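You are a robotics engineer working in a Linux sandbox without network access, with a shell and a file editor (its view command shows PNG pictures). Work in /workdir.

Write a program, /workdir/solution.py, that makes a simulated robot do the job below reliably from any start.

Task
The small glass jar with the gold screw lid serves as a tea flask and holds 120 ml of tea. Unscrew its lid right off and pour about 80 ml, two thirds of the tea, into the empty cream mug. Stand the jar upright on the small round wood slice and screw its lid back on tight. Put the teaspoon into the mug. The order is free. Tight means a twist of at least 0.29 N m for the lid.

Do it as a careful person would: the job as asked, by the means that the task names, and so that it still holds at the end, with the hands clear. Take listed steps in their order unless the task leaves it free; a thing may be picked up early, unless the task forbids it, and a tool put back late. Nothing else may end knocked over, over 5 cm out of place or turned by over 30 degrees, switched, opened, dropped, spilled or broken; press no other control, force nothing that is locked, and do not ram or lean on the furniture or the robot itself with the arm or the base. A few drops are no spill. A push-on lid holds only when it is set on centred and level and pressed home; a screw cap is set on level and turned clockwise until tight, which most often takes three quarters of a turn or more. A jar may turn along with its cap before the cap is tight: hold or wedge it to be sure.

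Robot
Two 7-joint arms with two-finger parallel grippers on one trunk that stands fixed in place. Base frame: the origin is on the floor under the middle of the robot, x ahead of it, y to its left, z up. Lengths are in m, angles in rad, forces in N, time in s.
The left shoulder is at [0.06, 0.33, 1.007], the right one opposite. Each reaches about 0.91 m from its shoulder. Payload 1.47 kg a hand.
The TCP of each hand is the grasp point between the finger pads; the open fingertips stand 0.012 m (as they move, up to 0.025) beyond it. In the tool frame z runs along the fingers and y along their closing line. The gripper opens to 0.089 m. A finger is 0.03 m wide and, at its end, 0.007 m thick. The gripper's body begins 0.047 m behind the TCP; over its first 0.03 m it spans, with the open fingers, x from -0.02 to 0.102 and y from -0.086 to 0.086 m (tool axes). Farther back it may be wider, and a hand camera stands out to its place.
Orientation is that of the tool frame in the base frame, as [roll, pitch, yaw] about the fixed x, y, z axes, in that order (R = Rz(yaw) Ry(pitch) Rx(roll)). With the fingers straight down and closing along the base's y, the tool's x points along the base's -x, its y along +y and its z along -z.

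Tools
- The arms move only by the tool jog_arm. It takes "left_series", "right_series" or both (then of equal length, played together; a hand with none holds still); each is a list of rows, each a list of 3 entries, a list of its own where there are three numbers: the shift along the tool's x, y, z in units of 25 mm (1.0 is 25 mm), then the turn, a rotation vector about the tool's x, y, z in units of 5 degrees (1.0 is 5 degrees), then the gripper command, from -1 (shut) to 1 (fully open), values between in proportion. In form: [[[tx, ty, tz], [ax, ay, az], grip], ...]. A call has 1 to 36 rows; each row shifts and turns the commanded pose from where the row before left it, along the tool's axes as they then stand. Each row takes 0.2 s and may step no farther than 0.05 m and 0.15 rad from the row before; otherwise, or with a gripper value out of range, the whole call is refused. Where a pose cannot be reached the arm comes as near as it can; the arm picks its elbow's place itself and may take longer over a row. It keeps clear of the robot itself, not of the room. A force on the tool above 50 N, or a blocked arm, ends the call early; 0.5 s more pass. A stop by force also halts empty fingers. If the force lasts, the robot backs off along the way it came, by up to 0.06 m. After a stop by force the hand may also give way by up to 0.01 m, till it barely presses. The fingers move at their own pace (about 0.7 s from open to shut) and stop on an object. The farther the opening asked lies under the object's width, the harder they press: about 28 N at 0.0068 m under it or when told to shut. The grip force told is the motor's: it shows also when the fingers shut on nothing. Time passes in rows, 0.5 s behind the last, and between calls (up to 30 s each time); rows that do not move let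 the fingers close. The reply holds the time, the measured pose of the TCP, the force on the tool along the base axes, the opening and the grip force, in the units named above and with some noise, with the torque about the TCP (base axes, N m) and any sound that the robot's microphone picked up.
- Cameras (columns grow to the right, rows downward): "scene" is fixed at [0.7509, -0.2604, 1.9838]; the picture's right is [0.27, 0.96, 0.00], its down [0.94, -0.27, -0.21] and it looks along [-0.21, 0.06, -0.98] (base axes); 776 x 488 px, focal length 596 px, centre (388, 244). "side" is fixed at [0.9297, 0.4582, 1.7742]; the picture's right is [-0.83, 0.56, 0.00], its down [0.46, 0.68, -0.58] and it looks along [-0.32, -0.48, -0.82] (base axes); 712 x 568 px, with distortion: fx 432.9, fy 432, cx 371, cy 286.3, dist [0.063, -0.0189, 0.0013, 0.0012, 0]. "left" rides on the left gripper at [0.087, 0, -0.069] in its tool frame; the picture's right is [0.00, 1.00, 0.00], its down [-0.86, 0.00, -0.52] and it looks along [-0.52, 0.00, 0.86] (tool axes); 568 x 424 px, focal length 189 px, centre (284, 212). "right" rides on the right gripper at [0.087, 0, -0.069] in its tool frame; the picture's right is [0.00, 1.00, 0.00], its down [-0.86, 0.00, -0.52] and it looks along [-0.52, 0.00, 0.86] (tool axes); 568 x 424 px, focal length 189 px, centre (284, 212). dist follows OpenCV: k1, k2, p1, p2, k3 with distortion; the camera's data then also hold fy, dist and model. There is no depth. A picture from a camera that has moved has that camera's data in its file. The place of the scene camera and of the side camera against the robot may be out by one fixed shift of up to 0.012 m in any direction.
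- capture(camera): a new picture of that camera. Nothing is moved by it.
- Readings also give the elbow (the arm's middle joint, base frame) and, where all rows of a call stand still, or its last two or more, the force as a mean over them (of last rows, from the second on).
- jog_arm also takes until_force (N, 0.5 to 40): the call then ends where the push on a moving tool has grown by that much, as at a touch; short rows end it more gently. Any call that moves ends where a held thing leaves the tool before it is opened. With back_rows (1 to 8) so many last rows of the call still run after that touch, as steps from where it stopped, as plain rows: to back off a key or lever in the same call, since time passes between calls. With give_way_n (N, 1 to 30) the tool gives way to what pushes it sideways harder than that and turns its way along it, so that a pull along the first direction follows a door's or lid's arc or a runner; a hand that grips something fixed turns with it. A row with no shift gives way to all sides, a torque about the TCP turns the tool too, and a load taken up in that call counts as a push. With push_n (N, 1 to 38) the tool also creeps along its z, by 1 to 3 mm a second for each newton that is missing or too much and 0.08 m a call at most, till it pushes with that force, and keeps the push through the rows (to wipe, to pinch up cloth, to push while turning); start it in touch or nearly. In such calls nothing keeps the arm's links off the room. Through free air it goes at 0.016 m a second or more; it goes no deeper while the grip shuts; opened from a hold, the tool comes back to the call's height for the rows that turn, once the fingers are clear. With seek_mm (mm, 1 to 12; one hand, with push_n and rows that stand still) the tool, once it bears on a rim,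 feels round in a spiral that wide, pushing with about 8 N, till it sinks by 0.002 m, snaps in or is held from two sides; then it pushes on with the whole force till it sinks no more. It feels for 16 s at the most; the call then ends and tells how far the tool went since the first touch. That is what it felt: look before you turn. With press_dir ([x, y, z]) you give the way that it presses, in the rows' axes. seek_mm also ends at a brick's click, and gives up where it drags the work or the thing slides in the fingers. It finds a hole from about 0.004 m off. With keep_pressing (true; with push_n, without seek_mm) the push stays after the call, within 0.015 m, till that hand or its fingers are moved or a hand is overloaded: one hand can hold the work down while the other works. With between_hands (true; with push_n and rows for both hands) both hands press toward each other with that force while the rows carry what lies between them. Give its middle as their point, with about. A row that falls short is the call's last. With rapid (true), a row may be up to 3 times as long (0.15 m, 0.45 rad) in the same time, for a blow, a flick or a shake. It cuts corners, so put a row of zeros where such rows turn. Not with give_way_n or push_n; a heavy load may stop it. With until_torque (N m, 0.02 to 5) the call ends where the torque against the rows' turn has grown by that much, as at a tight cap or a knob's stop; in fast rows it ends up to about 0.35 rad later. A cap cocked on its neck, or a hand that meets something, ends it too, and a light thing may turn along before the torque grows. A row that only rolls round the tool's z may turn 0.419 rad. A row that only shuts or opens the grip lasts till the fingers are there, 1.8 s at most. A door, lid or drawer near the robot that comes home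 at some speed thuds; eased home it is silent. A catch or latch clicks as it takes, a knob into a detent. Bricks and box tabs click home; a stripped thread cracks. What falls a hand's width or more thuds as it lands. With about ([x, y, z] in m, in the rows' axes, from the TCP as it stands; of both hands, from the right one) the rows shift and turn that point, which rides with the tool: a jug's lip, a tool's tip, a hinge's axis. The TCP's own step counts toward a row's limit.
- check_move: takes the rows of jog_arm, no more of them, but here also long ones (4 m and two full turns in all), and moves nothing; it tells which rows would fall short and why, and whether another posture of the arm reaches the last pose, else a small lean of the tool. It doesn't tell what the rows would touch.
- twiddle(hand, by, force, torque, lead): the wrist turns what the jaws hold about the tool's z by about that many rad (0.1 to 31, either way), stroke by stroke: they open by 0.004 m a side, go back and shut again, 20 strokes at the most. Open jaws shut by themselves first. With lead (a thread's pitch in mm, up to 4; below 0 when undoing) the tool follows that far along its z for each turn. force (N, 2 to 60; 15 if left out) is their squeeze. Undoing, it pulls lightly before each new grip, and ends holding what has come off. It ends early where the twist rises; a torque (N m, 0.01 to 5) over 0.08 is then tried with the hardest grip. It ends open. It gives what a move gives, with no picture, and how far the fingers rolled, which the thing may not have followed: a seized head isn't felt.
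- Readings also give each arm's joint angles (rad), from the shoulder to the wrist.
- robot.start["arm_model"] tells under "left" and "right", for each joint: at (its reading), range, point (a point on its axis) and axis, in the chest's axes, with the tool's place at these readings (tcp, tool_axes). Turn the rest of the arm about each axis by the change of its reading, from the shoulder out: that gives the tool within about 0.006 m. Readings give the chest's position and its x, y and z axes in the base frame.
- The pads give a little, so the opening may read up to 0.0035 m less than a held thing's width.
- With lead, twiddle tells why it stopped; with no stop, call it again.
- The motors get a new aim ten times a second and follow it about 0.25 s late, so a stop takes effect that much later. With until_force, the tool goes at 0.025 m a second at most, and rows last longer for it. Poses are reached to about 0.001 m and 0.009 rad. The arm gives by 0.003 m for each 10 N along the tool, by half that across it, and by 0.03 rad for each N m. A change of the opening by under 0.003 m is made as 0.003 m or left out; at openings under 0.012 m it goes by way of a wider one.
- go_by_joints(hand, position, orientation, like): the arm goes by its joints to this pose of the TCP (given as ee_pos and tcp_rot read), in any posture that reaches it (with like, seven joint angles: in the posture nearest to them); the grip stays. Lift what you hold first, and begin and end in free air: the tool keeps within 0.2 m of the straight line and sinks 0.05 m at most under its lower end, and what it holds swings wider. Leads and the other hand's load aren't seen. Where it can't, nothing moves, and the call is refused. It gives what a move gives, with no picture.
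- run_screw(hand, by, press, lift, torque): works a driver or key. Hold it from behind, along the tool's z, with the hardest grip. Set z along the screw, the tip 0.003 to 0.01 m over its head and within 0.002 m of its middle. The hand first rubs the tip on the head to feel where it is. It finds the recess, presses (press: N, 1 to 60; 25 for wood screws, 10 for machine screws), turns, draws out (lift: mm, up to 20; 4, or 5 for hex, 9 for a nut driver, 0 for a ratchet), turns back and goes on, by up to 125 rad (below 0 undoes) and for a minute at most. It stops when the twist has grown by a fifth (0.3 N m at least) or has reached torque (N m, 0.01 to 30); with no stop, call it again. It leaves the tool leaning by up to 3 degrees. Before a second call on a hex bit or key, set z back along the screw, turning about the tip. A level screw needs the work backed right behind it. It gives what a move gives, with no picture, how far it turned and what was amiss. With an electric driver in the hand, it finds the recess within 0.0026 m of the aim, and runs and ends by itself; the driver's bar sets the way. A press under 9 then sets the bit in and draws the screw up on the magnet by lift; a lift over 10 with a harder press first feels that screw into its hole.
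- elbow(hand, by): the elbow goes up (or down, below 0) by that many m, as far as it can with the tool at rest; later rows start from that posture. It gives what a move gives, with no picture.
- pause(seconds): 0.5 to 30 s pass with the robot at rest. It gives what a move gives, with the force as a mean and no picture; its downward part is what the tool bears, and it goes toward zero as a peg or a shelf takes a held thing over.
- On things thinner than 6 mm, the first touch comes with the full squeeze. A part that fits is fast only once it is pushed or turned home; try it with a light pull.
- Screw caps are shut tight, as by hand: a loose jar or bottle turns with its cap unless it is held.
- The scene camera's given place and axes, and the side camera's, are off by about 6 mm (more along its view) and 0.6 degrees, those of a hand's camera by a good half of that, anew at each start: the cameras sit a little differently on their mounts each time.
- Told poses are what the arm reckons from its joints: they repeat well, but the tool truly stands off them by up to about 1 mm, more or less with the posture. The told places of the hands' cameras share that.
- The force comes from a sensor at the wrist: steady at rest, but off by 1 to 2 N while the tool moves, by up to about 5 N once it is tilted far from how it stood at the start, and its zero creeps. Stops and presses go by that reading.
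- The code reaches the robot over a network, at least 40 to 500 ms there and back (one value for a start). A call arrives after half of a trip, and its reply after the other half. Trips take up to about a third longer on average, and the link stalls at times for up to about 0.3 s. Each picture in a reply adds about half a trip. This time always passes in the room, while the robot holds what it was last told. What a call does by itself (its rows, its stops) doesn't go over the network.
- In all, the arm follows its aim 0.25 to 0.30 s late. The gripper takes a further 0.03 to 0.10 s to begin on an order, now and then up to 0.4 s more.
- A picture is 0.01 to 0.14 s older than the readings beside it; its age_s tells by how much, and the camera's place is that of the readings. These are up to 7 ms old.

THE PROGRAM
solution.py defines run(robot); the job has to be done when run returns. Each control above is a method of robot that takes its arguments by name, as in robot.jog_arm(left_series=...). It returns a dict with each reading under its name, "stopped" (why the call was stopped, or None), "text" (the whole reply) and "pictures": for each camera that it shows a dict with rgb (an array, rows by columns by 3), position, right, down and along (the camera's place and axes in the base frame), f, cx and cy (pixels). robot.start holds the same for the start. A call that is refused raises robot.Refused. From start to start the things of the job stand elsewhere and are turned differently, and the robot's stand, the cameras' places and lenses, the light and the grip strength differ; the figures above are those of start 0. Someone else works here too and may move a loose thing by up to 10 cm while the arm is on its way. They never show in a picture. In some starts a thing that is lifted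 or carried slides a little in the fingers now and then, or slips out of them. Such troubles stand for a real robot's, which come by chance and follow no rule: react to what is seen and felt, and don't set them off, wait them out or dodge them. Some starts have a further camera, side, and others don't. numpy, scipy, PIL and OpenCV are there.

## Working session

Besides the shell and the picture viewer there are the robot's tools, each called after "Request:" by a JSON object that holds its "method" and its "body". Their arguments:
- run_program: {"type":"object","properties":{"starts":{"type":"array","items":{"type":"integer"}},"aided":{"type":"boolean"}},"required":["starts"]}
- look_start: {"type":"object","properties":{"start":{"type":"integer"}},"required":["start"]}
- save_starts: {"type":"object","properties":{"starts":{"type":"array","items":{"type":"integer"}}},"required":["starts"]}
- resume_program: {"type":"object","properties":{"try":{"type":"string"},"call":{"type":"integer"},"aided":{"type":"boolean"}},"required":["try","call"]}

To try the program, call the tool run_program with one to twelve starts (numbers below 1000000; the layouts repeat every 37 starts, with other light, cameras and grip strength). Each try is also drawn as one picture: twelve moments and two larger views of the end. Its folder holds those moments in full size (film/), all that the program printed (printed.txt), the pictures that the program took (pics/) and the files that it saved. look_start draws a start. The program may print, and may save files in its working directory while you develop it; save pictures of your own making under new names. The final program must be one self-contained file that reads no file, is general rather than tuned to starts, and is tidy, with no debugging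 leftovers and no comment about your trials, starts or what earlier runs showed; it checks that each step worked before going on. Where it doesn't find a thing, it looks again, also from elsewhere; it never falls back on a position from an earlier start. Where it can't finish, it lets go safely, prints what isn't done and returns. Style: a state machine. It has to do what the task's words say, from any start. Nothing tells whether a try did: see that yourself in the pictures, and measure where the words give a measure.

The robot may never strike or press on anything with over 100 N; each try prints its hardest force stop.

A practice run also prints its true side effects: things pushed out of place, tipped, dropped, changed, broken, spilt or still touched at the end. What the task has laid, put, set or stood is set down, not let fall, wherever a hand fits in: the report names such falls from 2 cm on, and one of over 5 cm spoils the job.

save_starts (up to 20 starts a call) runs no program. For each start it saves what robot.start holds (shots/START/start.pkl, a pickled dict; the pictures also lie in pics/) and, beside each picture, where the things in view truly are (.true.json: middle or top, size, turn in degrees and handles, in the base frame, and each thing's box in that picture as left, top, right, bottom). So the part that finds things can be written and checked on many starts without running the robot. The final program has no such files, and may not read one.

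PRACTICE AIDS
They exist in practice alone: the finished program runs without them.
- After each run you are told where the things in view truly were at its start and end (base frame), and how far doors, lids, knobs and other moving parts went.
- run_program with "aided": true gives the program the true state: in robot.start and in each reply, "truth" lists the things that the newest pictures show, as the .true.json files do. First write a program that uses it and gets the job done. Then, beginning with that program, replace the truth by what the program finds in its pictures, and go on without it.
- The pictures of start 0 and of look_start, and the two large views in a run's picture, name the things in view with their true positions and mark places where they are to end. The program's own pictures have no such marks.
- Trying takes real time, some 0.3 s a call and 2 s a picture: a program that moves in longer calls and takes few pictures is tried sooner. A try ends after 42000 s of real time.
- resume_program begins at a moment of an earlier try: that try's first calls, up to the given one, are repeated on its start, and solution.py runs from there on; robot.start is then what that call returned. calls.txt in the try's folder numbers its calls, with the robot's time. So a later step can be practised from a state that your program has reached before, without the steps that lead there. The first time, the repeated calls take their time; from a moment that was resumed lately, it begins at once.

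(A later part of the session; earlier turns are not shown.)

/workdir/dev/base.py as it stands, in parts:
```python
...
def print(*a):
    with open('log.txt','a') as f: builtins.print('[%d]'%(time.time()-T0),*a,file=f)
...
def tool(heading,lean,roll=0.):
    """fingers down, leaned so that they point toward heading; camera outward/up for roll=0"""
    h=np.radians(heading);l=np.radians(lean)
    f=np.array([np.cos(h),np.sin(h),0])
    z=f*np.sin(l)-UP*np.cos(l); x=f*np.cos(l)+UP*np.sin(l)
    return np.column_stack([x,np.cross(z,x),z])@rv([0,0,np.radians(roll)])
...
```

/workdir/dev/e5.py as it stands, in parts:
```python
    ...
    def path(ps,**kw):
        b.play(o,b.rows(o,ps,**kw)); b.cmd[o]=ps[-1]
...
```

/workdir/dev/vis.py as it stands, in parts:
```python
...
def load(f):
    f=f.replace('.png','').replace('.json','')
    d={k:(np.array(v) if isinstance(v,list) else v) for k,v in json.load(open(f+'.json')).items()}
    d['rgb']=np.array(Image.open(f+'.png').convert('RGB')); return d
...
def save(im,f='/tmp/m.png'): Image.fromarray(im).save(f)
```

View /tmp/m.png

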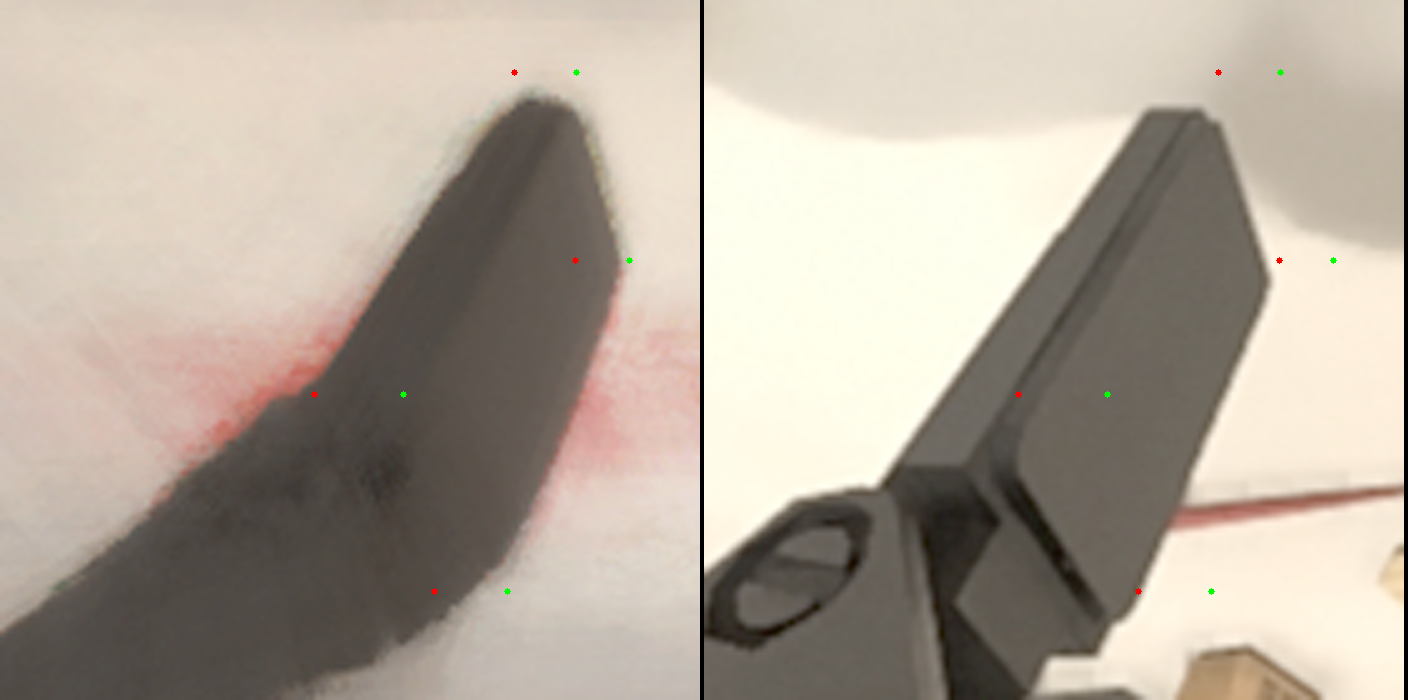

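```bash
mkdir -p /workdir/src; cd /workdir; cat > src/a_head.py <<'E'
"""Serve tea from a screw-top jar: open it, pour, close it, stand it on the wood slice, add the spoon.

One hand (the lid hand) lifts the jar by its lid and passes it to the other (the
pour hand), which holds the glass while the lid is turned and does the pouring.
Everything is found with the two hand cameras. Job is the state machine.
"""
import itertools
from collections import Counter

import cv2
import numpy as np
from scipy.spatial.transform import Rotation

HANDS = ("left", "right")
UP = np.array([0.0, 0.0, 1.0])

# Sizes in m. The heights of a thing count from its foot.
DESK = 0.75
JAR_RADIUS, JAR_INNER_RADIUS, JAR_FLOOR = 0.0335, 0.0315, 0.003
COLLAR_RADIUS, COLLAR_HEIGHT = 0.028, 0.072
MOUTH_RADIUS, MOUTH_HEIGHT = 0.025, 0.088
LID_RADIUS, LID_HEIGHT, LID_TOP = 0.029, 0.015, 0.091
MUG_RADIUS, MUG_INNER_RADIUS, MUG_FLOOR, MUG_HEIGHT = 0.039, 0.035, 0.007, 0.095
SLICE_RADIUS, SLICE_HEIGHT = 0.030, 0.008
SPOON_LENGTH = 0.14
FULL_OPENING, FINGER_HALF_WIDTH = 0.089, 0.015


class Trouble(Exception):
    """A step did not work out."""


# ---------------------------------------------------------------- geometry

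def unit(vector):
    return np.asarray(vector, float) / np.linalg.norm(vector)


def turn(axis, degrees):
    return Rotation.from_rotvec(np.radians(degrees) * np.asarray(axis, float)).as_matrix()


def rotation_vector(matrix):
    return Rotation.from_matrix(matrix).as_rotvec()


def toward(heading):
    """Level unit vector(s) for heading(s) in degrees."""
    angle = np.radians(heading)
    return np.stack([np.cos(angle), np.sin(angle), 0 * angle], -1)


def heading_of(vector):
    return np.degrees(np.arctan2(vector[1], vector[0]))


def gap(a, b):
    """Level distance between points."""
    return np.linalg.norm((np.asarray(a) - b)[..., :2], axis=-1)


def at_height(point, z):
    return np.array([point[0], point[1], z])


def tool_axes(heading, lean, roll=0.0):
    """Fingers down, leaned to point along heading; without roll the camera is on the far or upper side."""
    ahead = toward(heading)
    side = np.cross(ahead, UP)
    return turn(side, lean) @ np.column_stack([ahead, side, -UP]) @ turn(UP, roll)


def finger_reach(opening):
    """How far the fingertips stand beyond the TCP."""
    return np.interp(opening, [0, 0.03, 0.058, 0.075, FULL_OPENING], [0.0245, 0.025, 0.022, 0.018, 0.012])


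def grid(*ranges):
    return np.stack(np.meshgrid(*ranges, indexing="ij"), -1)


def maximise(score, start, span, steps, rounds):
    """Coarse-to-fine grid search. score takes rows of parameters and the present grid step."""
    best, span = np.asarray(start, float), np.asarray(span, float)
    for count in [steps] + [5] * rounds:
        trials = best + grid(*[np.linspace(-1, 1, count)] * len(best)).reshape(-1, len(best)) * span
        span = span * 2 / (count - 1)
        values = score(trials, span[0])
        best = trials[np.argmax(values)]
    return best, values.max()


E
cat > src/b_view.py <<'E'
# ---------------------------------------------------------------- pictures

class View:
    """A hand camera picture as log brightness, redness and yellowness, each relative to the bare desk."""

    def __init__(self, picture, tcp, axes, opening, mount_error):
        self.tcp, self.tool = tcp, axes
        self.place = np.array(picture["position"]) + axes @ mount_error
        self.axes = np.column_stack([picture["right"], picture["down"], picture["along"]])
        self.focal, self.centre = picture["f"], np.array([picture["cx"], picture["cy"]]) - 0.5
        rgb = cv2.GaussianBlur(np.asarray(picture["rgb"], np.float32), (0, 0), 0.6)
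        red, green, blue = np.moveaxis(np.log(rgb + 12), -1, 0)
        self.image = np.dstack([(red + green + blue) / 3, red - green, green - blue])
        self.clear = np.ones(rgb.shape[:2], np.float32)
        self.hide(grid([-0.1, 0.042], [-0.09, 0.09], [-0.047]))
        for side in (-1, 1):
            across = side * (opening / 2 + np.array([-0.002, 0.012]))
            self.hide(grid([-0.017, 0.017], across, [-0.047, finger_reach(opening) + 0.001]))
            self.hide(grid([-0.017, 0.02], [across[0], side * 0.09], [-0.047, finger_reach(opening) - 0.035]))
        self.image -= self.desk_colour(rgb)

    def desk_colour(self, rgb):
        """The commonest tint among the bright, even parts of the picture."""
        light = self.image[..., 0]
        even = (np.abs(light - cv2.blur(light, (9, 9))) < 0.02) & (self.clear > 0)
        level = np.percentile(light[even], 80)
        bright = even & (light > level - 0.35)
        unclipped = bright & (rgb.max(-1) < 250)
        pixels = self.image[unclipped if unclipped.sum() > 0.15 * bright.sum() else bright]
        return np.float32([level, *np.median(pixels[:, 1:], axis=0)])

    def hide(self, tool_points):
        """Mark what lies behind a convex part of the hand or its load as not seen."""
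        corners = self.pixels(self.tcp + tool_points.reshape(-1, 3) @ self.tool.T)
        cv2.fillConvexPoly(self.clear, cv2.convexHull(corners.round().astype(np.int32)), 0)

    def pixels(self, points):
        local = (points - self.place) @ self.axes
        return self.centre + self.focal * local[..., :2] / np.maximum(local[..., 2:], 0.005)

    def sample(self, points, image=None):
        image = self.image if image is None else image
        where = self.pixels(points).astype(np.float32).reshape(len(points), -1, 2)
        values = cv2.remap(image, where, None, cv2.INTER_LINEAR)
        return values.reshape(points.shape[:-1] + image.shape[2:])

    def sees(self, points):
        return self.sample(points, self.clear) > 0.99


def mount_error(views):
    """Shift of a hand camera on its mount (tool axes), from the outline of the wide open fingers."""
    edges = [([-0.011, 0.0446, 0.0108], [0.011, 0.0446, 0.0108], [0, -1, 0]),
             ([-0.015, 0.0446, -0.024], [-0.015, 0.0446, 0.007], [0, -1, 0]),
             ([0.014, 0.0465, 0.0102], [0.014, 0.0500, 0.0102], [0.7, 0, 0.7]),
             ([0.015, 0.0515, -0.022], [0.015, 0.0515, 0.006], [0, 1, 0])]
    outline = np.vstack([np.linspace(a, b, 10) * [1, side, 1] for a, b, _ in edges for side in (-1, 1)])
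    outward = np.vstack([np.tile(out, (10, 1)) * [1, side, 1] for _, _, out in edges for side in (-1, 1)])

    def contrast(shifts, step):
        total = 0
        for view in views:
            outer, inner = (view.sample(view.tcp + (outline + way * max(step, 0.0005) * outward - shifts[:, None])
                                        @ view.tool.T)[..., 0] for way in (1, -1))
            total = total + np.tanh(3 * (np.exp(outer) - np.exp(inner))).mean(1)
        return total

    return maximise(contrast, [0, 0, 0], [0.009] * 3, 13, 4)[0]


E
cat > dev/data.py <<'E'
import pickle,glob,numpy as np,sys,cv2
sys.path.insert(0,'/workdir/dev')
from vis import row,col,save
np.set_printoptions(precision=3,suppress=True,linewidth=200)
for f in sorted(glob.glob('/workdir/src/*.py')): exec(compile(open(f).read(),f,'exec'))
def true_place(T,n):
    t=T[{'jar':'button jar','slice':'birch slice','mug':'mug','spoon':'teaspoon','dish':'bead dish'}[n]]; p=np.array(t['centre'])
    if n=='mug': p=p-0.019*toward(t['yaw'])
    return at_height(p,DESK)
def load9(s):
    sh=pickle.load(open(f'/workdir/runs/009_start{s}/shots.pkl','rb'))[:8]
    err={h:mount_error([View(c,*pose,0.089,np.zeros(3)) for tag,k,c,pose,T in sh[:2] if k==h]) for h in HANDS}
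    return [(tag,View(c,*pose,0.089 if i<7 else 0.022,err[h]),T,c) for i,(tag,h,c,pose,T) in enumerate(sh)]
S9=(0,3,8,10,11,12,16,22,26,31)
E
cat > /tmp/c1.py <<'E'
exec(open('/workdir/dev/data.py').read())
import time
E=[]
for s in range(40):
    d=pickle.load(open(f'shots/{s}/start.pkl','rb'))
    for h in HANDS:
        v=View(d['pictures'][h],np.array(d[h+'_ee_pos']),Rotation.from_euler('xyz',d[h+'_tcp_rot']).as_matrix(),0.089,np.zeros(3))
        t=time.time();e=mount_error([v]); E.append(e)
        if s in S9:
            sh=pickle.load(open(f'/workdir/runs/009_start{s}/shots.pkl','rb'))[:7]
            print(s,h,(e*1000).round(1),*[(1000*(mount_error([View(c,*pose,0.089,np.zeros(3))])-e)).round(1) for tag,k,c,pose,T in sh if k==h])
E=np.array(E)*1000; print(E.mean(0),E.std(0),np.abs(E).max(0),time.time()-t)
E
python3 /tmp/c1.py
```

```text
0 left [-3.7  1.1  2.7] [1.  0.7 0.4] [0.8 0.1 0.5] [ 0.7 -0.3 -0.2] [ 0.9 -0.6  0. ]
0 right [-3.4 -3.6 -1.9] [1.1 1.2 0.2] [0.7 1.9 0.4] [0.6 1.7 0.7]
3 left [-5.2 -0.4 11.7] [-0.2  1.1  0. ] [0.5 1.  0.1] [0.3 1.2 0.1]
3 right [-2.6 -2.4 -1.4] [-0.4  1.8  0.1] [-0.8  0.9  0.5] [-0.3  1.5  0.6] [-0.8  1.8  0.6]
8 left [-2.2  4.4  4.4] [ 0.6  1.2 -0.2] [0.7 0.6 0.2] [0.7 0.  0.2] [0.6 0.3 0.6]
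8 right [-2.1  0.7  5.5] [0.3 1.8 0.3] [ 0.4  1.6 -0.2] [-0.1  1.4  0.2]
10 left [ 0.   0.4 -7.4] [ 1.1 -0.1 -0.3] [-0.1 -1.1  1.2] [ 0.7 -1.2  0.1] [0.3 0.3 0.3] [ 0.4  0.  -0.4]
10 right [-4.5  2.4 -3.8] [ 0.7 -0.2  0.7] [0.5 0.5 0.9]
11 left [ 1.9  1.5 -3.8] [ 0.6 -1.1  0. ] [ 1.1 -0.4  0. ] [ 1.  -0.6 -0.1] [ 1.1 -0.8 -0.6]
11 right [ 0.6 -3.3 -1.6] [ 1.2 -1.   0.1] [ 0.8 -0.5  0.9] [ 2.7 -2.  -0.8]
12 left [ 2.2 -1.3 -0.7] [0.7 0.4 0. ] [ 0.1  0.4 -0.5] [ 0.   1.  -0.9]
12 right [ 1.7  0.6 -1.1] [ 0.2  0.5 -0.6] [ 0.8  0.7 -0.6] [-0.2  1.3  0.3] [ 0.7  1.  -0.4]
16 left [ 0.7 -1.7 -3. ] [ 0.1  0.7 -0.2] [0.1 0.9 0.2] [0.6 1.2 0.7] [ 0.7  0.5 -0.2]
16 right [ 3.3 -3.6 -4.9] [-0.9  0.7  0.2] [-1.   1.2  0.3] [-0.8  1.6  0.9]
22 left [-2.  -2.2  0.4] [-1.1 -0.4 -0.3] [-1.3  0.5 -0.6] [-0.9  0.   0.4] [-0.6 -0.8  0.2] [ 0.1 -1.   0.4]
22 right [-0.9 -0.2 -3.8] [-1.6 -1.3  0. ] [-1.4 -0.6  0.3]
26 left [-3.8  2.4  3.8] [ 0.2 -0.1  0.3] [0.4 0.2 0.5] [ 0.2 -0.1  0.5] [ 0.6 -0.2  0.1]
26 right [-0.1 -1.2  1.3] [0.7 0.7 0.2] [0.9 1.  0.7] [0.7 1.6 0.8]
31 left [ 1.4  0.  -7.1] [0.8 0.7 0.2] [ 0.  -0.7  2. ] [ 0.1 -0.1  0. ] [-1.3 -0.3 -1.2]
31 right [ 2.2 -2.7 -2.5] [0.4 1.  0.4] [ 0.4  1.1 -0.1] [0.  1.4 0.6]
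[-1.163 -0.06   0.332] [2.963 2.115 4.561] [ 7.781  4.406 11.719] 0.033777713775634766
```

```bash
cd /workdir; cat > /tmp/c1.py <<'E'
exec(open('/workdir/dev/data.py').read())
for s in (0,11):
    d=pickle.load(open(f'shots/{s}/start.pkl','rb'))
    sh=pickle.load(open(f'/workdir/runs/009_start{s}/shots.pkl','rb'))[:7]
    for h in HANDS:
        L=[(d['pictures'][h],(np.array(d[h+'_ee_pos']),Rotation.from_euler('xyz',d[h+'_tcp_rot']).as_matrix()))]+[(c,pose) for tag,k,c,pose,T in sh if k==h]
        for c,(p,R) in L:
            m=R.T@(c['position']-p); e=mount_error([View(c,p,R,0.089,np.zeros(3))])
            print(s,h,(m*1000).round(1),((m+e)*1000).round(1),(R.T@c['along']*1000).round(1),(R.T@c['right']*1000).round(1))
E
python3 /tmp/c1.py
```

```text
0 left [ 87.3   0.4 -69.7] [ 83.7   1.6 -67. ] [-517.2   -0.   855.9] [  -0.2 1000.    -0.1]
0 left [ 86.3  -0.4 -70.1] [ 83.7   1.4 -67. ] [-517.2    0.1  855.8] [   0.7 1000.     0.2]
0 left [ 86.5   0.2 -70. ] [ 83.7   1.4 -66.8] [-517.9   -0.3  855.4] [   1.  1000.     0.9]
0 left [ 86.7   0.6 -69.7] [ 83.7   1.5 -67.2] [-516.4    1.4  856.3] [   0.1 1000.    -1.6]
0 left [ 86.5   0.8 -69.9] [ 83.7   1.4 -67.2] [-516.3    1.6  856.4] [   0.8 1000.    -1.5]
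0 right [ 87.4   0.7 -70.2] [ 84.   -2.8 -72.1] [-516.4    1.1  856.4] [   0.2 1000.    -1.1]
0 right [ 86.4  -0.2 -69.9] [ 84.1  -2.5 -71.6] [-517.8   -1.9  855.4] [  -1.8 1000.     1.2]
0 right [ 86.3  -0.9 -70. ] [ 83.7  -2.6 -71.5] [-518.6   -0.3  855.1] [   1.2 1000.     1.1]
0 right [ 86.5  -0.8 -70. ] [ 83.7  -2.6 -71.2] [-518.4    0.7  855.2] [   0.3 1000.    -0.5]
11 left [ 87.3  -0.4 -69.9] [ 89.2   1.1 -73.7] [-517.1   -0.9  855.9] [  -0.5 1000.     0.7]
11 left [ 86.6   0.7 -70. ] [ 89.    1.1 -73.8] [-517.3   -0.8  855.7] [  -0. 1000.    1.]
11 left [ 86.   -0.1 -70. ] [ 89.    1.1 -73.9] [-516.3   -0.9  856.4] [   0.9 1000.     1.6]
11 left [ 86.2   0.1 -70. ] [ 89.1   1.  -73.9] [-516.3    0.5  856.4] [  -0.5 1000.    -0.9]
11 left [ 86.2   0.3 -69.5] [ 89.2   1.  -73.9] [-517.7    0.3  855.5] [   0.2 1000.    -0.3]
11 right [ 87.4  -0.5 -69.9] [ 88.   -3.8 -71.5] [-517.9    0.3  855.5] [   0.7 1000.     0.1]
11 right [ 86.6   0.6 -70.2] [ 88.4  -3.8 -71.7] [-516.5   -0.5  856.3] [  -1.8 1000.    -0.5]
11 right [ 86.5   0.1 -70.8] [ 87.9  -3.6 -71.5] [-516.4   -0.1  856.3] [  -1.3 1000.    -0.7]
11 right [ 86.6   0.5 -71.3] [ 89.9  -4.8 -73.8] [-514.2   -1.   857.7] [  -1.6 1000.     0.3]
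```

```bash
cd /workdir; python3 - <<'E'
import re
s=open('src/b_view.py').read()
s=s.replace('''    def __init__(self, picture, tcp, axes, opening, mount_error):
        self.tcp, self.tool = tcp, axes
        self.place = np.array(picture["position"]) + axes @ mount_error
''','''    def __init__(self, picture, tcp, axes, opening, mount):
        self.tcp, self.tool = tcp, axes
        self.place = tcp + axes @ mount
''')
open('src/b_view.py','w').write(s)
s=open('dev/data.py').read()
s=s.replace("err={h:mount_error([View(c,*pose,0.089,np.zeros(3))","err={h:M0+mount_error([View(c,*pose,0.089,M0)")
s+="M0=np.array([0.0866,0,-0.07])\n"
open('dev/data.py','w').write(s)
E
cat > /tmp/c2.py <<'E'
exec(open('/workdir/dev/data.py').read())
def disc(r,r0=0): 
    g=grid(np.arange(-r,r,0.002),np.arange(-r,r,0.002),[0]).reshape(-1,3); n=np.linalg.norm(g,axis=1); return g[(n<r)&(n>=r0)]
rows=[]
for s in S9:
    V=load9(s); tiles=[]; o=[]
    for n,z,r,tagn in(('jar',LID_TOP,0.022,'button jar'),('slice',0.008,0.022,'birch slice'),('mug',0.095,0.03,'mug')):
        for tag,v,T,c in V:
            if tag not in('survey',tagn): continue
            p=true_place(T,n)+UP*z
            P=p+grid(np.arange(0.065,-0.065,-0.001),np.arange(0.065,-0.065,-0.001),[0])[:,:,0]
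            tiles.append((v.sample(P,c['rgb'])*(0.5+0.5*v.sees(P))[...,None]).astype(np.uint8))
            if v.sees(p+disc(r)).all(): o.append(n[0]+str(np.median(v.sample(p+disc(r)),0).round(2)))
    print(s,*o)
    rows.append(row(tiles))
save(col(rows))
E
python3 /tmp/c2.py
```

```text
0 j[-0.42  0.02  0.37] j[-1.05  0.19  0.49] s[-0.16  0.09  0.19] s[-0.14  0.08  0.18] s[-0.3   0.1   0.21] m[-0.46  0.05  0.13] m[-0.53  0.04  0.14] m[-1.32  0.04  0.14]
3 j[-0.74  0.18  0.47] j[-1.12  0.19  0.49] s[-0.36  0.11  0.23] s[-0.33  0.11  0.21] s[-0.36  0.11  0.21] m[-0.42  0.03  0.12] m[-1.58  0.06  0.18]
8 j[-0.8   0.19  0.48] j[-0.99  0.19  0.49] s[-0.21  0.1   0.2 ] s[-0.16  0.1   0.19] s[-0.3   0.1   0.21] m[-0.41  0.04  0.13] m[-1.55  0.04  0.15]
10 j[-0.76  0.18  0.46] j[-0.91  0.19  0.49] s[-0.16  0.11  0.21] s[-0.45  0.1   0.19] m[-0.47  0.05  0.13] m[-0.58  0.05  0.14] m[-1.46  0.04  0.15]
11 j[-0.72  0.17  0.46] j[-1.03  0.18  0.49] s[-0.2   0.09  0.2 ] s[-0.17  0.09  0.19] s[-0.45  0.1   0.19] m[-0.57  0.05  0.14] m[-0.59  0.05  0.15] m[-1.19  0.06  0.18]
12 j[-0.96  0.19  0.48] j[-1.12  0.19  0.49] s[-0.16  0.1   0.2 ] s[-0.15  0.08  0.18] s[-0.31  0.11  0.21] m[-0.42  0.03  0.13] m[-0.55  0.04  0.14] m[-1.22  0.06  0.18]
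16 j[-0.3   0.12  0.4 ] j[-1.01  0.19  0.48] s[-0.34  0.1   0.22] s[-0.26  0.21  0.24] s[-0.33  0.11  0.22] m[-0.46  0.04  0.13] m[-1.62  0.04  0.14]
22 j[-0.61  0.17  0.46] j[-1.01  0.19  0.48] s[-0.23  0.1   0.21] s[-0.25  0.11  0.21] s[-0.49  0.11  0.19] m[-0.43  0.04  0.13] m[-1.44  0.05  0.15]
26 j[-0.77  0.2   0.48] j[-0.87  0.19  0.49] s[-0.18  0.09  0.2 ] s[-0.18  0.1   0.2 ] s[-0.27  0.1   0.22] m[-1.16  0.05  0.16] m[-1.26  0.04  0.14]
31 j[-0.88  0.22  0.48] j[-0.69  0.19  0.49] j[-0.87  0.2   0.49] s[-0.19  0.1   0.2 ] s[-0.15  0.06  0.17] s[-0.26  0.11  0.2 ] m[-1.58  0.09  0.16]
```

View /tmp/m.png

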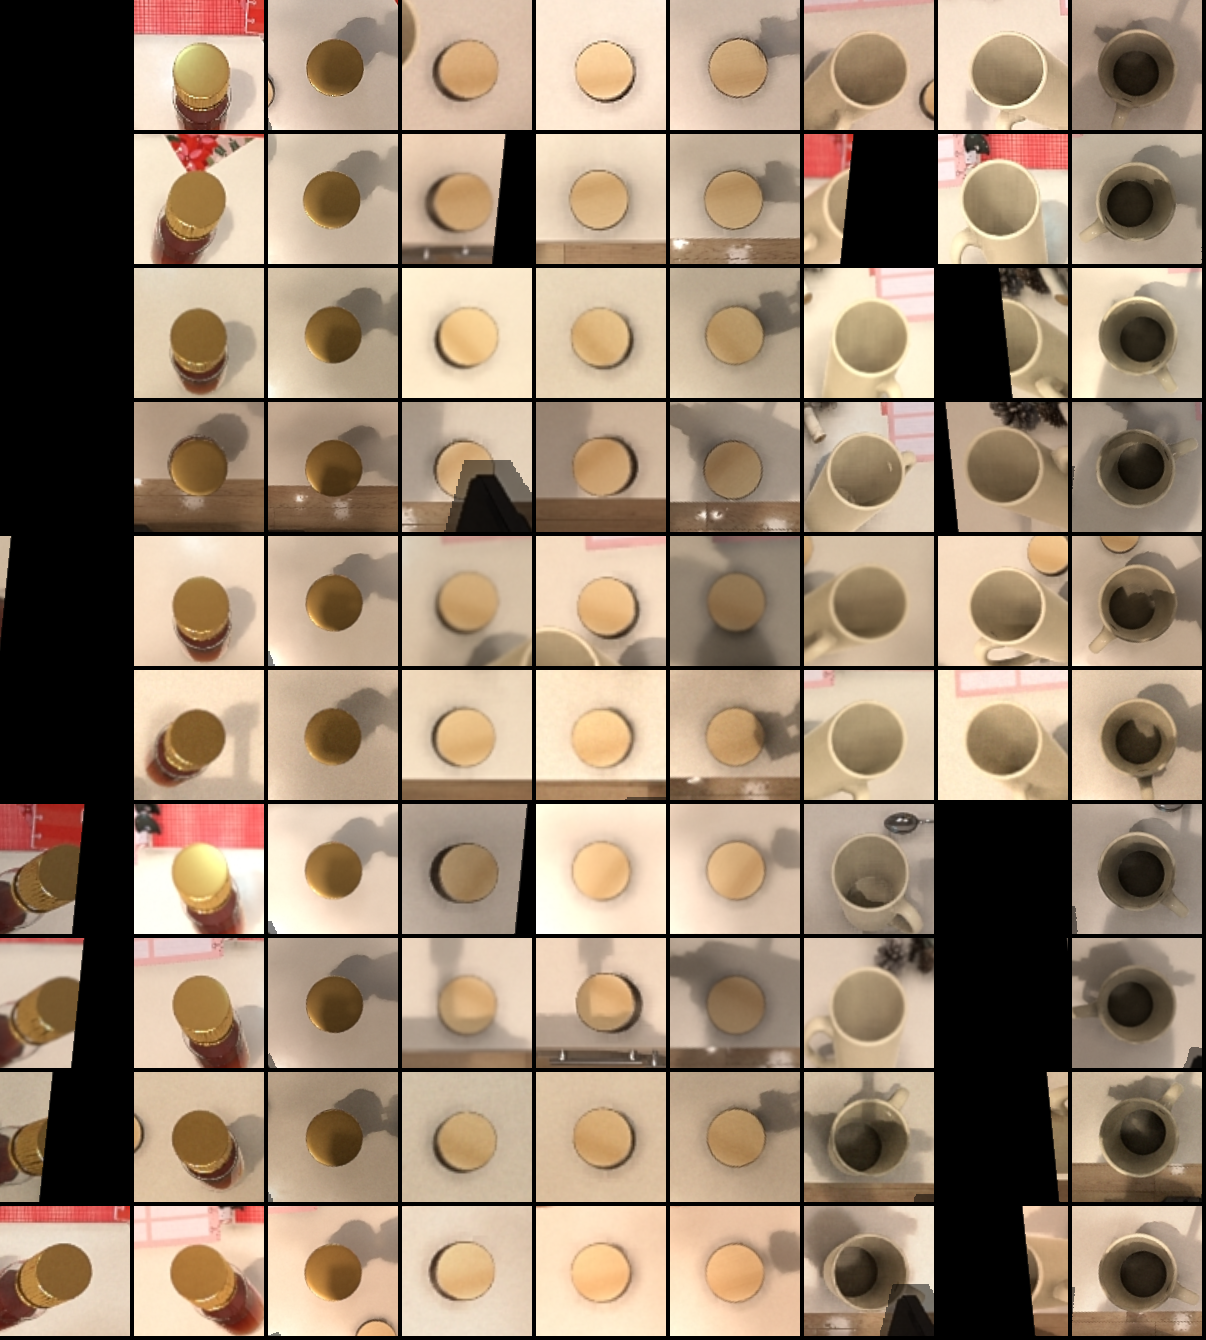

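```bash
cd /workdir; cat > src/c_find.py <<'E'
# ---------------------------------------------------------------- finding things on the desk

# Round tops: radius, height, and the ranges of redness and yellowness inside.
ROUND = {"jar": (0.0285, LID_TOP, (-0.05, 0.30), (0.30, 0.65)),
         "lid": (0.0285, LID_HEIGHT, (-0.05, 0.30), (0.30, 0.65)),
         "slice": (0.0285, SLICE_HEIGHT, (0.04, 0.22), (0.14, 0.28)),
         "mug": (0.0360, MUG_HEIGHT, (-0.01, 0.13), (0.08, 0.23))}


def patch(centre, half, step, z):
    """Level grid of points round centre."""
    reach = [np.arange(-int(h / step), int(h / step) + 1) * step for h in np.broadcast_to(half, 2)]
    return grid(centre[0] + reach[0], centre[1] + reach[1], [z])[:, :, 0]


def spread(values, kernel):
    """Weighted mean of a map under a kernel, at every place."""
    return cv2.filter2D(np.float32(values), -1, np.float32(kernel / np.abs(kernel).sum()),
                        borderType=cv2.BORDER_CONSTANT)


def within(values, limits, soft=0.05):
    return np.clip(1 + np.minimum(values - limits[0], limits[1] - values) / soft, 0, 1)


def match_round(views, name, centre, half, step):
    """Best place for a round top of the right size and tint, and how well it fits."""
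    radius, height, reds, yellows = ROUND[name]
    points = patch(centre, np.add(half, radius), step, DESK + height)
    offsets = patch([0, 0], radius + 0.005, step, 0) @ [1, 1j, 0]
    band = np.exp(-((np.abs(offsets) - radius) / max(step, 0.0015)) ** 2)
    ring = band * np.exp(2j * np.angle(offsets))
    inside = (np.abs(offsets) < radius - 0.003) & (np.abs(offsets) > radius - 0.011)
    total, weight = 0, 0
    for view in views:
        top = view.sample(points)
        seen = cv2.erode(np.float32(view.sees(points)), np.ones((3, 3)))
        slope_x, slope_y = np.gradient(top * [1, 2, 3], step, axis=(0, 1))
        edges = ((slope_x + 1j * slope_y) ** 2).sum(-1)
        edges *= seen / (np.abs(edges) + 15.0 ** 2)
        share = spread(seen, band)
        roundness = (spread(edges.real, ring.real) + spread(edges.imag, ring.imag)) * 2 / np.pi
        tint = spread(top * seen[..., None], inside) / (spread(seen, inside)[..., None] + 1e-3)
        total = total + roundness * within(tint[..., 1], reds) * within(tint[..., 2], yellows)
        weight = weight + share
    fit = total / np.maximum(weight, 0.7)
    best = np.unravel_index(np.argmax(fit), fit.shape)
    return at_height(points[best], DESK), fit[best]


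def spoon_maps(view, points, step):
    """Where a view shows bare metal, and where anything other than the desk."""
    top = view.sample(points)
    light = np.clip(top[..., 0] * 60 + 200, 0, 255).astype(np.uint8)
    background = cv2.medianBlur(light, 2 * int(0.03 / step) + 1)
    stands_out = np.clip((np.abs(light - np.float32(background)) / 60 - 0.08) / 0.3, 0, 1)
    tinted = np.clip((np.abs(top[..., 1]) + np.abs(top[..., 2]) - 0.15) / 0.1, 0, 1)
    seen = view.sees(points)
    return np.array([stands_out * (1 - tinted), np.maximum(stands_out, tinted), seen]) * seen


def match_spoon(views, centre, half, step, headings):
    """Best middle and heading (toward the bowl) for the teaspoon's shape, and how well it fits."""
    points = patch(centre, np.add(half, 0.09), step, DESK + 0.008)
    metal, busy, seen = sum(spoon_maps(view, points, step) for view in views)
    offsets = patch([0, 0], 0.088, step, 0)
    best = (None, None, -np.inf)
    for heading in headings:
        along, across = offsets @ toward(heading), np.abs(offsets @ toward(heading + 90))
        off_bowl = (np.hypot((along - 0.046) / 0.024, across / 0.0145) - 1) * 0.0145
        off_handle = np.maximum(across - 0.0025 + 0.02 * along, np.abs(along + 0.025) - 0.045)
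        outside = np.minimum(off_bowl, off_handle)
        bowl, handle, flank = (spread(values, part) / np.maximum(spread(seen, part), 0.6) for values, part in
                               ((metal, off_bowl < 0), (metal, off_handle < 0),
                                (busy, (outside > 1.5 * step) & (outside < 6 * step))))
        fit = np.sqrt(np.maximum(bowl * handle, 0)) - flank
        index = np.unravel_index(np.argmax(fit), fit.shape)
        if fit[index] > best[2]:
            best = (at_height(points[index], DESK), heading, fit[index])
    return best


E
cat > /tmp/c3.py <<'E'
exec(open('/workdir/dev/data.py').read())
import time
def blank(vs,p,r):
    import copy; o=[]
    for v in vs:
        w=copy.copy(v); w.clear=v.clear.copy(); cv2.fillConvexPoly(w.clear,cv2.convexHull(v.pixels(p+r*toward(np.arange(0,360,20))).astype(np.int32)),0); o.append(w)
    return o
for s in S9:
    V=load9(s); sv=[v for tag,v,T,c in V[:2]]; T=V[1][2]; o=[]; t0=time.time()
    for n,i in(('jar',2),('slice',3),('mug',4)):
        tp=true_place(T,n)
        p,f=match_round(sv,n,[0.72,0],[0.24,0.62],0.002); p2,f2=match_round(blank(sv,tp+UP*ROUND[n][1],0.04),n,[0.72,0],[0.24,0.62],0.002)
        q,g=match_round([V[i][1]],n,p,0.13,0.002); q,g2=match_round([V[i][1]],n,q,0.008,0.0007)
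        o.append('%s %s %.2f(%.2f) %s %.2f %.2f'%(n,((p-tp)[:2]*1000).round(),f,f2,((q-true_place(V[i][2],n))[:2]*1000).round(1),g,g2))
    print(s,' | '.join(o),round(time.time()-t0,1)); t0=time.time()
    tp=true_place(T,'spoon'); H=np.arange(0,360,6)
    p,a,f=match_spoon(sv,[0.72,0],[0.24,0.62],0.002,H); t1=time.time()-t0; p2,a2,f2=match_spoon(blank(sv,tp,0.07),[0.72,0],[0.24,0.62],0.002,H)
    o=['   spoon %s %d %.2f(%.2f)'%(((p-tp)[:2]*1000).round(),(a-T['teaspoon']['yaw']+180)%360-180,f,f2)]
    for i in(5,6,7):
        q,b,g=match_spoon([V[i][1]],p,0.11,0.002,H); q,b,g2=match_spoon([V[i][1]],q,0.006,0.001,b+np.arange(-6,7,1.5)); T=V[i][2]; e=q-true_place(T,'spoon')
        o.append('%.1f %.1f %d %.2f %.2f'%(e@toward(b)*1000,e@toward(b+90)*1000,(b-T['teaspoon']['yaw']+180)%360-180,g,g2))
    print(' | '.join(o),round(t1,1))
E
python3 /tmp/c3.py
```

```text
0 jar [-7. -2.] 0.80(0.36) [-2.3 -1.3] 0.93 0.94 | slice [-4. -3.] 0.93(0.50) [-1.3 -2.3] 0.93 0.92 | mug [-5. -3.] 0.87(0.55) [-3.  -0.1] 0.81 0.74 1.4
   spoon [-2.  0.] -1 0.88(0.38) | 1.0 0.3 -1 0.89 0.81 | 1.0 0.3 -1 0.58 0.49 | -169.8 119.9 119 0.35 0.34 3.5
3 jar [-2.  2.] 0.80(0.20) [-0.7  2. ] 0.95 0.96 | slice [-2.  3.] 0.94(0.53) [-0.   2.3] 0.94 0.95 | mug [-1.  4.] 0.83(0.57) [-2.3  1.6] 0.83 0.81 1.2
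   spoon [-3.  2.] -1 0.68(0.43) | 2.0 -0.1 0 0.83 0.78 | 1.0 -1.0 -1 0.83 0.77 | -2.1 -9.8 -169 0.57 0.51 3.3
8 jar [-7.  0.] 0.86(0.18) [-1.7  0.7] 0.93 0.94 | slice [-4. -1.] 0.93(0.40) [-2.  1.] 0.95 0.96 | mug [-4. -1.] 0.91(0.50) [-3.5  0.9] 0.90 0.88 1.3
   spoon [-1. -3.] -4 0.88(0.53) | 2.8 1.1 -1 0.79 0.85 | 3.8 1.3 0 0.56 0.54 | 1.2 13.0 173 0.38 0.41 3.5
10 jar [-0.  1.] 0.94(0.11) [-0.7 -0.3] 0.89 0.91 | slice [-1.  0.] 0.92(0.56) [-2.3  2.7] 0.93 0.95 | mug [-0.  3.] 0.80(0.51) [-1.   1.2] 0.81 0.82 1.3
   spoon [-3.  1.] 1 0.55(0.26) | 1.4 -0.4 1 0.79 0.72 | -0.0 -0.0 1 0.61 0.43 | -38.4 0.8 -6 0.38 0.32 3.5
11 jar [-8. -1.] 0.89(0.00) [-2.  -0.3] 0.95 0.96 | slice [-4. -3.] 0.89(0.50) [-0.7 -1. ] 0.96 0.97 | mug [-3. -2.] 0.89(0.57) [-1.6 -0. ] 0.83 0.82 1.2
   spoon [-6. -3.] 1 0.43(0.37) | -0.0 -0.0 0 0.81 0.79 | -5.1 0.1 1 0.72 0.65 | -37.0 2.0 -11 0.46 0.36 3.5
12 jar [-2.  2.] 0.87(0.01) [-1.3  0.7] 0.94 0.95 | slice [-2.  2.] 0.94(0.51) [-1.3  0.7] 0.93 0.93 | mug [-5.  2.] 0.92(0.55) [-2.1  0.1] 0.83 0.79 1.2
   spoon [-2. -2.] 4 0.61(0.34) | 2.0 -0.9 1 0.66 0.65 | 2.0 -1.0 2 0.48 0.37 | -36.2 2.1 -176 0.36 0.29 3.5
16 jar [-3. -1.] 0.74(0.35) [-1.  -0.3] 0.95 0.97 | slice [-3. -1.] 0.95(0.39) [-1.  -0.3] 0.96 0.97 | mug [-2. -0.] 0.91(0.46) [-2.4  1.2] 0.83 0.78 1.2
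   spoon [-3. -1.] -2 0.72(0.25) | 2.0 1.0 -2 0.72 0.72 | -0.0 1.0 -3 0.48 0.35 | -30.5 12.9 172 0.60 0.49 3.6
22 jar [-2. -1.] 0.71(0.35) [-0.7 -1. ] 0.93 0.95 | slice [-0. -2.] 0.92(0.44) [-2.  -0.7] 0.96 0.97 | mug [-2.  2.] 0.92(0.49) [-1.6 -0.7] 0.84 0.82 1.1
   spoon [-3. -3.] 2 0.83(0.34) | 2.7 0.7 2 0.79 0.69 | 5.8 0.3 0 0.68 0.56 | 6.8 -6.6 178 0.35 0.35 3.1
26 jar [-4. -1.] 0.81(0.36) [-0.7 -1. ] 0.93 0.93 | slice [-2. -1.] 0.93(0.36) [-0.7 -0.3] 0.94 0.94 | mug [-1. -3.] 0.84(0.46) [ 0.3 -1.4] 0.78 0.73 1.2
   spoon [-1. -2.] -3 0.83(0.46) | 1.6 -1.6 -1 0.79 0.77 | 2.8 -1.0 -1 0.68 0.57 | -32.0 12.9 171 0.57 0.54 3.3
31 jar [-1.  1.] 0.79(0.39) [-1.   0.3] 0.94 0.96 | slice [-1.  2.] 0.93(0.53) [-1.7  0.7] 0.95 0.96 | mug [-2. -2.] 0.89(0.42) [-2.3  0.6] 0.86 0.81 1.2
   spoon [-1. -1.] 2 0.90(0.34) | -1.1 -0.9 0 0.67 0.62 | -21.1 -0.3 0 0.46 0.39 | -31.4 0.7 6 0.40 0.34 3.4
```

```bash
cd /workdir; python3 - <<'E'
s=open('src/b_view.py').read()
a=s.index('    edges = [(['); b=s.index('    outline = np.vstack')
s=s[:a]+'''    edges = [([-0.010, 0.0446, 0.0108], [0.012, 0.0446, 0.0108], [0, -1, 0]),
             ([-0.014, 0.0446, -0.024], [-0.014, 0.0446, 0.007], [0, -1, 0]),
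             ([0.0152, 0.0465, 0.0104], [0.0152, 0.0500, 0.0104], [0.7, 0, 0.7]),
             ([0.016, 0.0515, -0.022], [0.016, 0.0515, 0.006], [0, 1, 0])]
'''+s[b:]
s=s.replace('''            self.hide(grid([-0.017, 0.017], across, [-0.047, finger_reach(opening) + 0.001]))
            self.hide(grid([-0.017, 0.02], [across[0], side * 0.09], [-0.047, finger_reach(opening) - 0.035]))
''','''            self.hide(grid([-0.017, 0.017], across, finger_reach(opening) + np.array([-0.04, 0.001])))
            self.hide(grid([-0.017, 0.02], [across.mean(), side * 0.09], [-0.047, finger_reach(opening) - 0.035]))
''')
open('src/b_view.py','w').write(s)
E
cat > src/c_find.py <<'E'
# ---------------------------------------------------------------- finding things on the desk

def disc(radius):
    return lambda along, across: [np.hypot(along, across) - radius]


def spoon_shape(along, across):
    bowl = (np.hypot((along - 0.045) / 0.025, across / 0.0145) - 1) * 0.017
    handle = np.maximum(np.abs(across) - 0.003 + 0.02 * along, np.abs(along + 0.023) - 0.047)
    return [bowl, handle]


# shape gives, for each part, the signed distance from its outline as seen from above.
Look = namedtuple("Look", "shape size height redness yellowness")
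LOOKS = {"jar": Look(disc(0.0285), 0.035, LID_TOP, (-0.05, 0.30), (0.30, 0.65)),
         "lid": Look(disc(0.0285), 0.035, LID_HEIGHT, (-0.05, 0.30), (0.30, 0.65)),
         "slice": Look(disc(0.0285), 0.035, SLICE_HEIGHT, (0.04, 0.22), (0.14, 0.28)),
         "mug": Look(disc(0.036), 0.042, MUG_HEIGHT, (-0.01, 0.13), (0.08, 0.23)),
         "spoon": Look(spoon_shape, 0.076, 0.009, (-0.07, 0.12), (-0.07, 0.12))}


def patch(centre, half, step, z=0.0):
    """Level grid of points round centre."""
    reach = [np.arange(-int(h / step), int(h / step) + 1) * step for h in np.broadcast_to(half, 2)]
    return grid(centre[0] + reach[0], centre[1] + reach[1], [z])[:, :, 0]


def spread(values, kernel):
    """Weighted sum of a map under a kernel, at every place."""
    return cv2.filter2D(np.float32(values), -1, np.float32(kernel), borderType=cv2.BORDER_CONSTANT)


def within(values, limits, soft=0.05):
    return np.clip(1 + np.minimum(values - limits[0], limits[1] - values) / soft, 0, 1)


def edge_field(layers, step, faint):
    """Edge directions as complex numbers of fourfold angle; slopes under faint count little."""
    slope_x, slope_y = np.gradient(layers, step, axis=(0, 1))
    field = ((slope_x + 1j * slope_y) ** 2).sum(-1)
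    return field * np.exp(1j * np.angle(field)) / (np.abs(field) + faint ** 2)


def match(views, look, centre, half, step, headings):
    """Place and heading at which a thing's outline and tint fit the views best, and the fit (0 to 1)."""
    points = patch(centre, np.add(half, look.size), step, DESK + look.height)
    edges, colour, seen = 0, 0, 0
    for view in views:
        top = view.sample(points)
        weight = cv2.erode(np.float32(view.sees(points)), np.ones((3, 3)))
        weight = weight * (0.3 / np.linalg.norm(points - view.place, axis=-1)) ** 6
        edges = edges + weight * edge_field(top * [1, 2, 3], step, 12)
        colour, seen = colour + weight[..., None] * top, seen + weight
    edges, colour, seen = edges / (seen + 1e-9), colour / (seen + 1e-9)[..., None], seen > 0
    offsets = patch([0, 0], look.size, step)
    best = (None, None, -np.inf)
    for heading in headings:
        fit = np.ones(seen.shape)
        for distance in look.shape(offsets @ toward(heading), offsets @ toward(heading + 90)):
            band = np.exp(-(distance / max(0.8 * step, 0.0012)) ** 2)
            inside = (distance < -0.001) & (distance > -0.011)
            outline = band * edge_field(distance[..., None], step, 0.01)
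            agreement = spread(edges.real, outline.real) + spread(edges.imag, outline.imag)
            agreement /= np.maximum(spread(seen, band), 0.6 * band.sum())
            tint = spread(colour, inside) / (spread(seen, inside)[..., None] + 0.1)
            fit = np.minimum(fit, agreement * within(tint[..., 1], look.redness) * within(tint[..., 2], look.yellowness))
        index = np.unravel_index(np.argmax(fit), fit.shape)
        if fit[index] > best[2]:
            best = (at_height(points[index], DESK), heading, fit[index])
    return best


E
sed -i 's/^from collections import Counter/from collections import Counter, namedtuple/' src/a_head.py
cat >> dev/data.py <<'E'
import time,copy
def blank(vs,p,r):
    o=[]
    for v in vs:
        w=copy.copy(v); w.clear=v.clear.copy(); cv2.fillConvexPoly(w.clear,cv2.convexHull(v.pixels(p+r*toward(np.arange(0,360,20))).astype(np.int32)),0); o.append(w)
    return o
E
cat > /tmp/c3.py <<'E'
exec(open('/workdir/dev/data.py').read())
for s in S9:
    V=load9(s); sv=[v for tag,v,T,c in V[:2]]; T=V[1][2]; o=[]; t0=time.time()
    for n,i in(('jar',2),('slice',3),('mug',4)):
        tp=true_place(T,n); L=LOOKS[n]
        p,_,f=match(sv,L,[0.72,0],[0.24,0.62],0.002,[0]); p2,_,f2=match(blank(sv,tp+UP*L.height,0.045),L,[0.72,0],[0.24,0.62],0.002,[0])
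        q,_,g=match([V[i][1]],L,p,0.13,0.002,[0]); q,_,g2=match([V[i][1]],L,q,0.008,0.0007,[0])
        o.append('%s %s %.2f(%.2f) %s %.2f %.2f'%(n,((p-tp)[:2]*1000).round(),f,f2,((q-true_place(V[i][2],n))[:2]*1000).round(1),g,g2))
    print(s,' | '.join(o),round(time.time()-t0,1)); t0=time.time()
    tp=true_place(T,'spoon'); H=np.arange(0,360,5); L=LOOKS['spoon']
    p,a,f=match(sv,L,[0.72,0],[0.24,0.62],0.002,H); t1=time.time()-t0; p2,a2,f2=match(blank(sv,tp,0.08),L,[0.72,0],[0.24,0.62],0.002,H)
    o=['   spoon %s %d %.2f(%.2f)'%(((p-tp)[:2]*1000).round(),(a-T['teaspoon']['yaw']+180)%360-180,f,f2)]
    for i in(5,6,7):
        q,b,g=match([V[i][1]],L,p,0.11,0.002,H); q,b,g2=match([V[i][1]],L,q,0.006,0.001,b+np.arange(-6,7,1.5)); T=V[i][2]; e=q-true_place(T,'spoon')
        o.append('%.1f %.1f %d %.2f %.2f'%(e@toward(b)*1000,e@toward(b+90)*1000,(b-T['teaspoon']['yaw']+180)%360-180,g,g2))
    print(' | '.join(o),round(t1,1))
E
python3 /tmp/c3.py
```

```text
0 jar [-5. -2.] 0.66(0.00) [-1.7 -1.3] 0.88 0.87 | slice [-4. -1.] 0.85(0.52) [-3.3 -3. ] 0.82 0.80 | mug [-3. -3.] 0.83(0.39) [-2.3 -0.8] 0.63 0.61 1.2
   spoon [-2. -2.] -3 0.52(0.34) | -0.3 1.0 -1 0.44 0.61 | 85.1 148.3 -74 0.27 0.27 | 9.1 4.2 178 0.21 0.20 8.7
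3 jar [-0.  2.] 0.64(0.11) [-0.  2.] 0.91 0.92 | slice [-0.  3.] 0.91(0.43) [1.4 2.3] 0.88 0.88 | mug [1. 4.] 0.87(0.36) [-1.   1.7] 0.68 0.69 1.1
   spoon [-5.  4.] -1 0.38(0.33) | 1.0 -1.0 0 0.61 0.64 | 2.0 -1.1 0 0.48 0.54 | -3.0 0.1 0 0.56 0.60 8.7
8 jar [-1.  2.] 0.68(0.16) [-0.3  0.7] 0.87 0.91 | slice [-2.  1.] 0.88(0.34) [-0.7  1. ] 0.90 0.92 | mug [-2. -1.] 0.92(0.35) [-2.1  0.2] 0.80 0.79 1.1
   spoon [-1. -3.] 0 0.60(0.32) | 2.8 1.0 0 0.63 0.62 | 4.1 0.4 0 0.38 0.43 | 99.4 -159.6 -50 0.32 0.35 8.8
10 jar [2. 1.] 0.87(0.12) [-0.   0.3] 0.82 0.85 | slice [1. 2.] 0.85(0.43) [-1.  2.] 0.90 0.89 | mug [-2.  3.] 0.84(0.34) [-0.3  0.6] 0.69 0.69 0.9
   spoon [-3.  1.] 1 0.60(0.35) | 2.2 0.2 0 0.49 0.53 | 2.2 0.2 0 0.35 0.45 | -23.0 188.0 121 0.26 0.25 7.2
11 jar [-6. -1.] 0.79(0.00) [-0.7 -0.3] 0.91 0.95 | slice [-2. -3.] 0.85(0.56) [ 0.7 -1.7] 0.96 0.96 | mug [-1. -2.] 0.84(0.37) [-1. -0.] 0.69 0.69 1.1
   spoon [-4. -1.] -1 0.58(0.33) | -1.0 0.2 0 0.58 0.68 | -2.0 0.4 0 0.43 0.55 | -37.7 59.0 92 0.29 0.27 8.6
12 jar [-2.  2.] 0.75(0.00) [0.  0.7] 0.92 0.92 | slice [-2.  2.] 0.92(0.48) [-0.7  0.7] 0.85 0.84 | mug [-3.  2.] 0.91(0.47) [-1.5  0.7] 0.66 0.64 1.1
   spoon [0. 0.] 0 0.59(0.31) | 4.9 -1.1 0 0.57 0.63 | 5.6 -0.5 0 0.47 0.53 | 5.0 0.4 -1 0.34 0.44 8.4
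16 jar [-3. -1.] 0.58(0.06) [-0.3  0.3] 0.92 0.95 | slice [-1. -1.] 0.94(0.35) [-0.3 -0.3] 0.94 0.96 | mug [-2. -0.] 0.89(0.26) [-1.2  0.7] 0.68 0.64 1.0
   spoon [-3.  1.] -2 0.51(0.32) | 2.1 1.9 0 0.37 0.38 | 2.0 1.0 -2 0.34 0.38 | -8.0 -0.0 -2 0.33 0.37 8.6
22 jar [-0. -3.] 0.55(0.21) [-0.  -0.3] 0.90 0.91 | slice [-0.  0.] 0.93(0.34) [-0.7 -0.7] 0.95 0.96 | mug [-0.  2.] 0.91(0.40) [-0.9 -0.7] 0.77 0.73 1.0
   spoon [-1. -3.] 2 0.58(0.30) | 1.2 -1.9 2 0.55 0.59 | 5.3 -0.6 0 0.43 0.52 | 19.2 70.6 158 0.26 0.23 8.5
26 jar [ 0. -1.] 0.72(0.03) [ 0.7 -0.3] 0.87 0.88 | slice [ 0. -1.] 0.87(0.50) [-0.7  0.3] 0.86 0.86 | mug [ 1. -1.] 0.71(0.32) [ 0.9 -2.1] 0.63 0.61 1.1
   spoon [ -253. -1022.] 164 0.40(0.40) | -383.3 -1337.4 -117 0.00 0.00 | -383.3 -1337.4 -117 0.00 0.00 | -383.3 -1337.4 -117 0.00 0.00 8.3
31 jar [-1. -1.] 0.63(0.12) [-0.3  1. ] 0.90 0.92 | slice [-1.  2.] 0.89(0.48) [-1.   1.3] 0.92 0.92 | mug [-0. -2.] 0.79(0.31) [-1.  -0.1] 0.71 0.65 1.1
   spoon [ 1. -1.] 1 0.54(0.28) | -5.1 2.9 -5 0.32 0.35 | -10.0 0.1 2 0.34 0.37 | -10.0 -2.6 10 0.31 0.38 8.7
```

```bash
cd /workdir; cat > /tmp/c4.py <<'E'
exec(open('/workdir/dev/data.py').read())
rows=[]
for s in S9:
    V=load9(s); tiles=[]
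    for i in(0,5,6,7):
        tag,v,T,c=V[i]; p=true_place(T,'spoon')+UP*0.009; y=T['teaspoon']['yaw']
        g=grid(np.arange(0.03,-0.03,-0.0006),np.arange(-0.09,0.09,0.0006)); P=p+g[...,:1]*toward(y+90)+g[...,1:]*toward(y)
        tiles.append((v.sample(P,c['rgb'])*(0.5+0.5*v.sees(P))[...,None]).astype(np.uint8))
    rows.append(row(tiles))
save(col(rows))
E
python3 /tmp/c4.py
```

```text
(no output)
```

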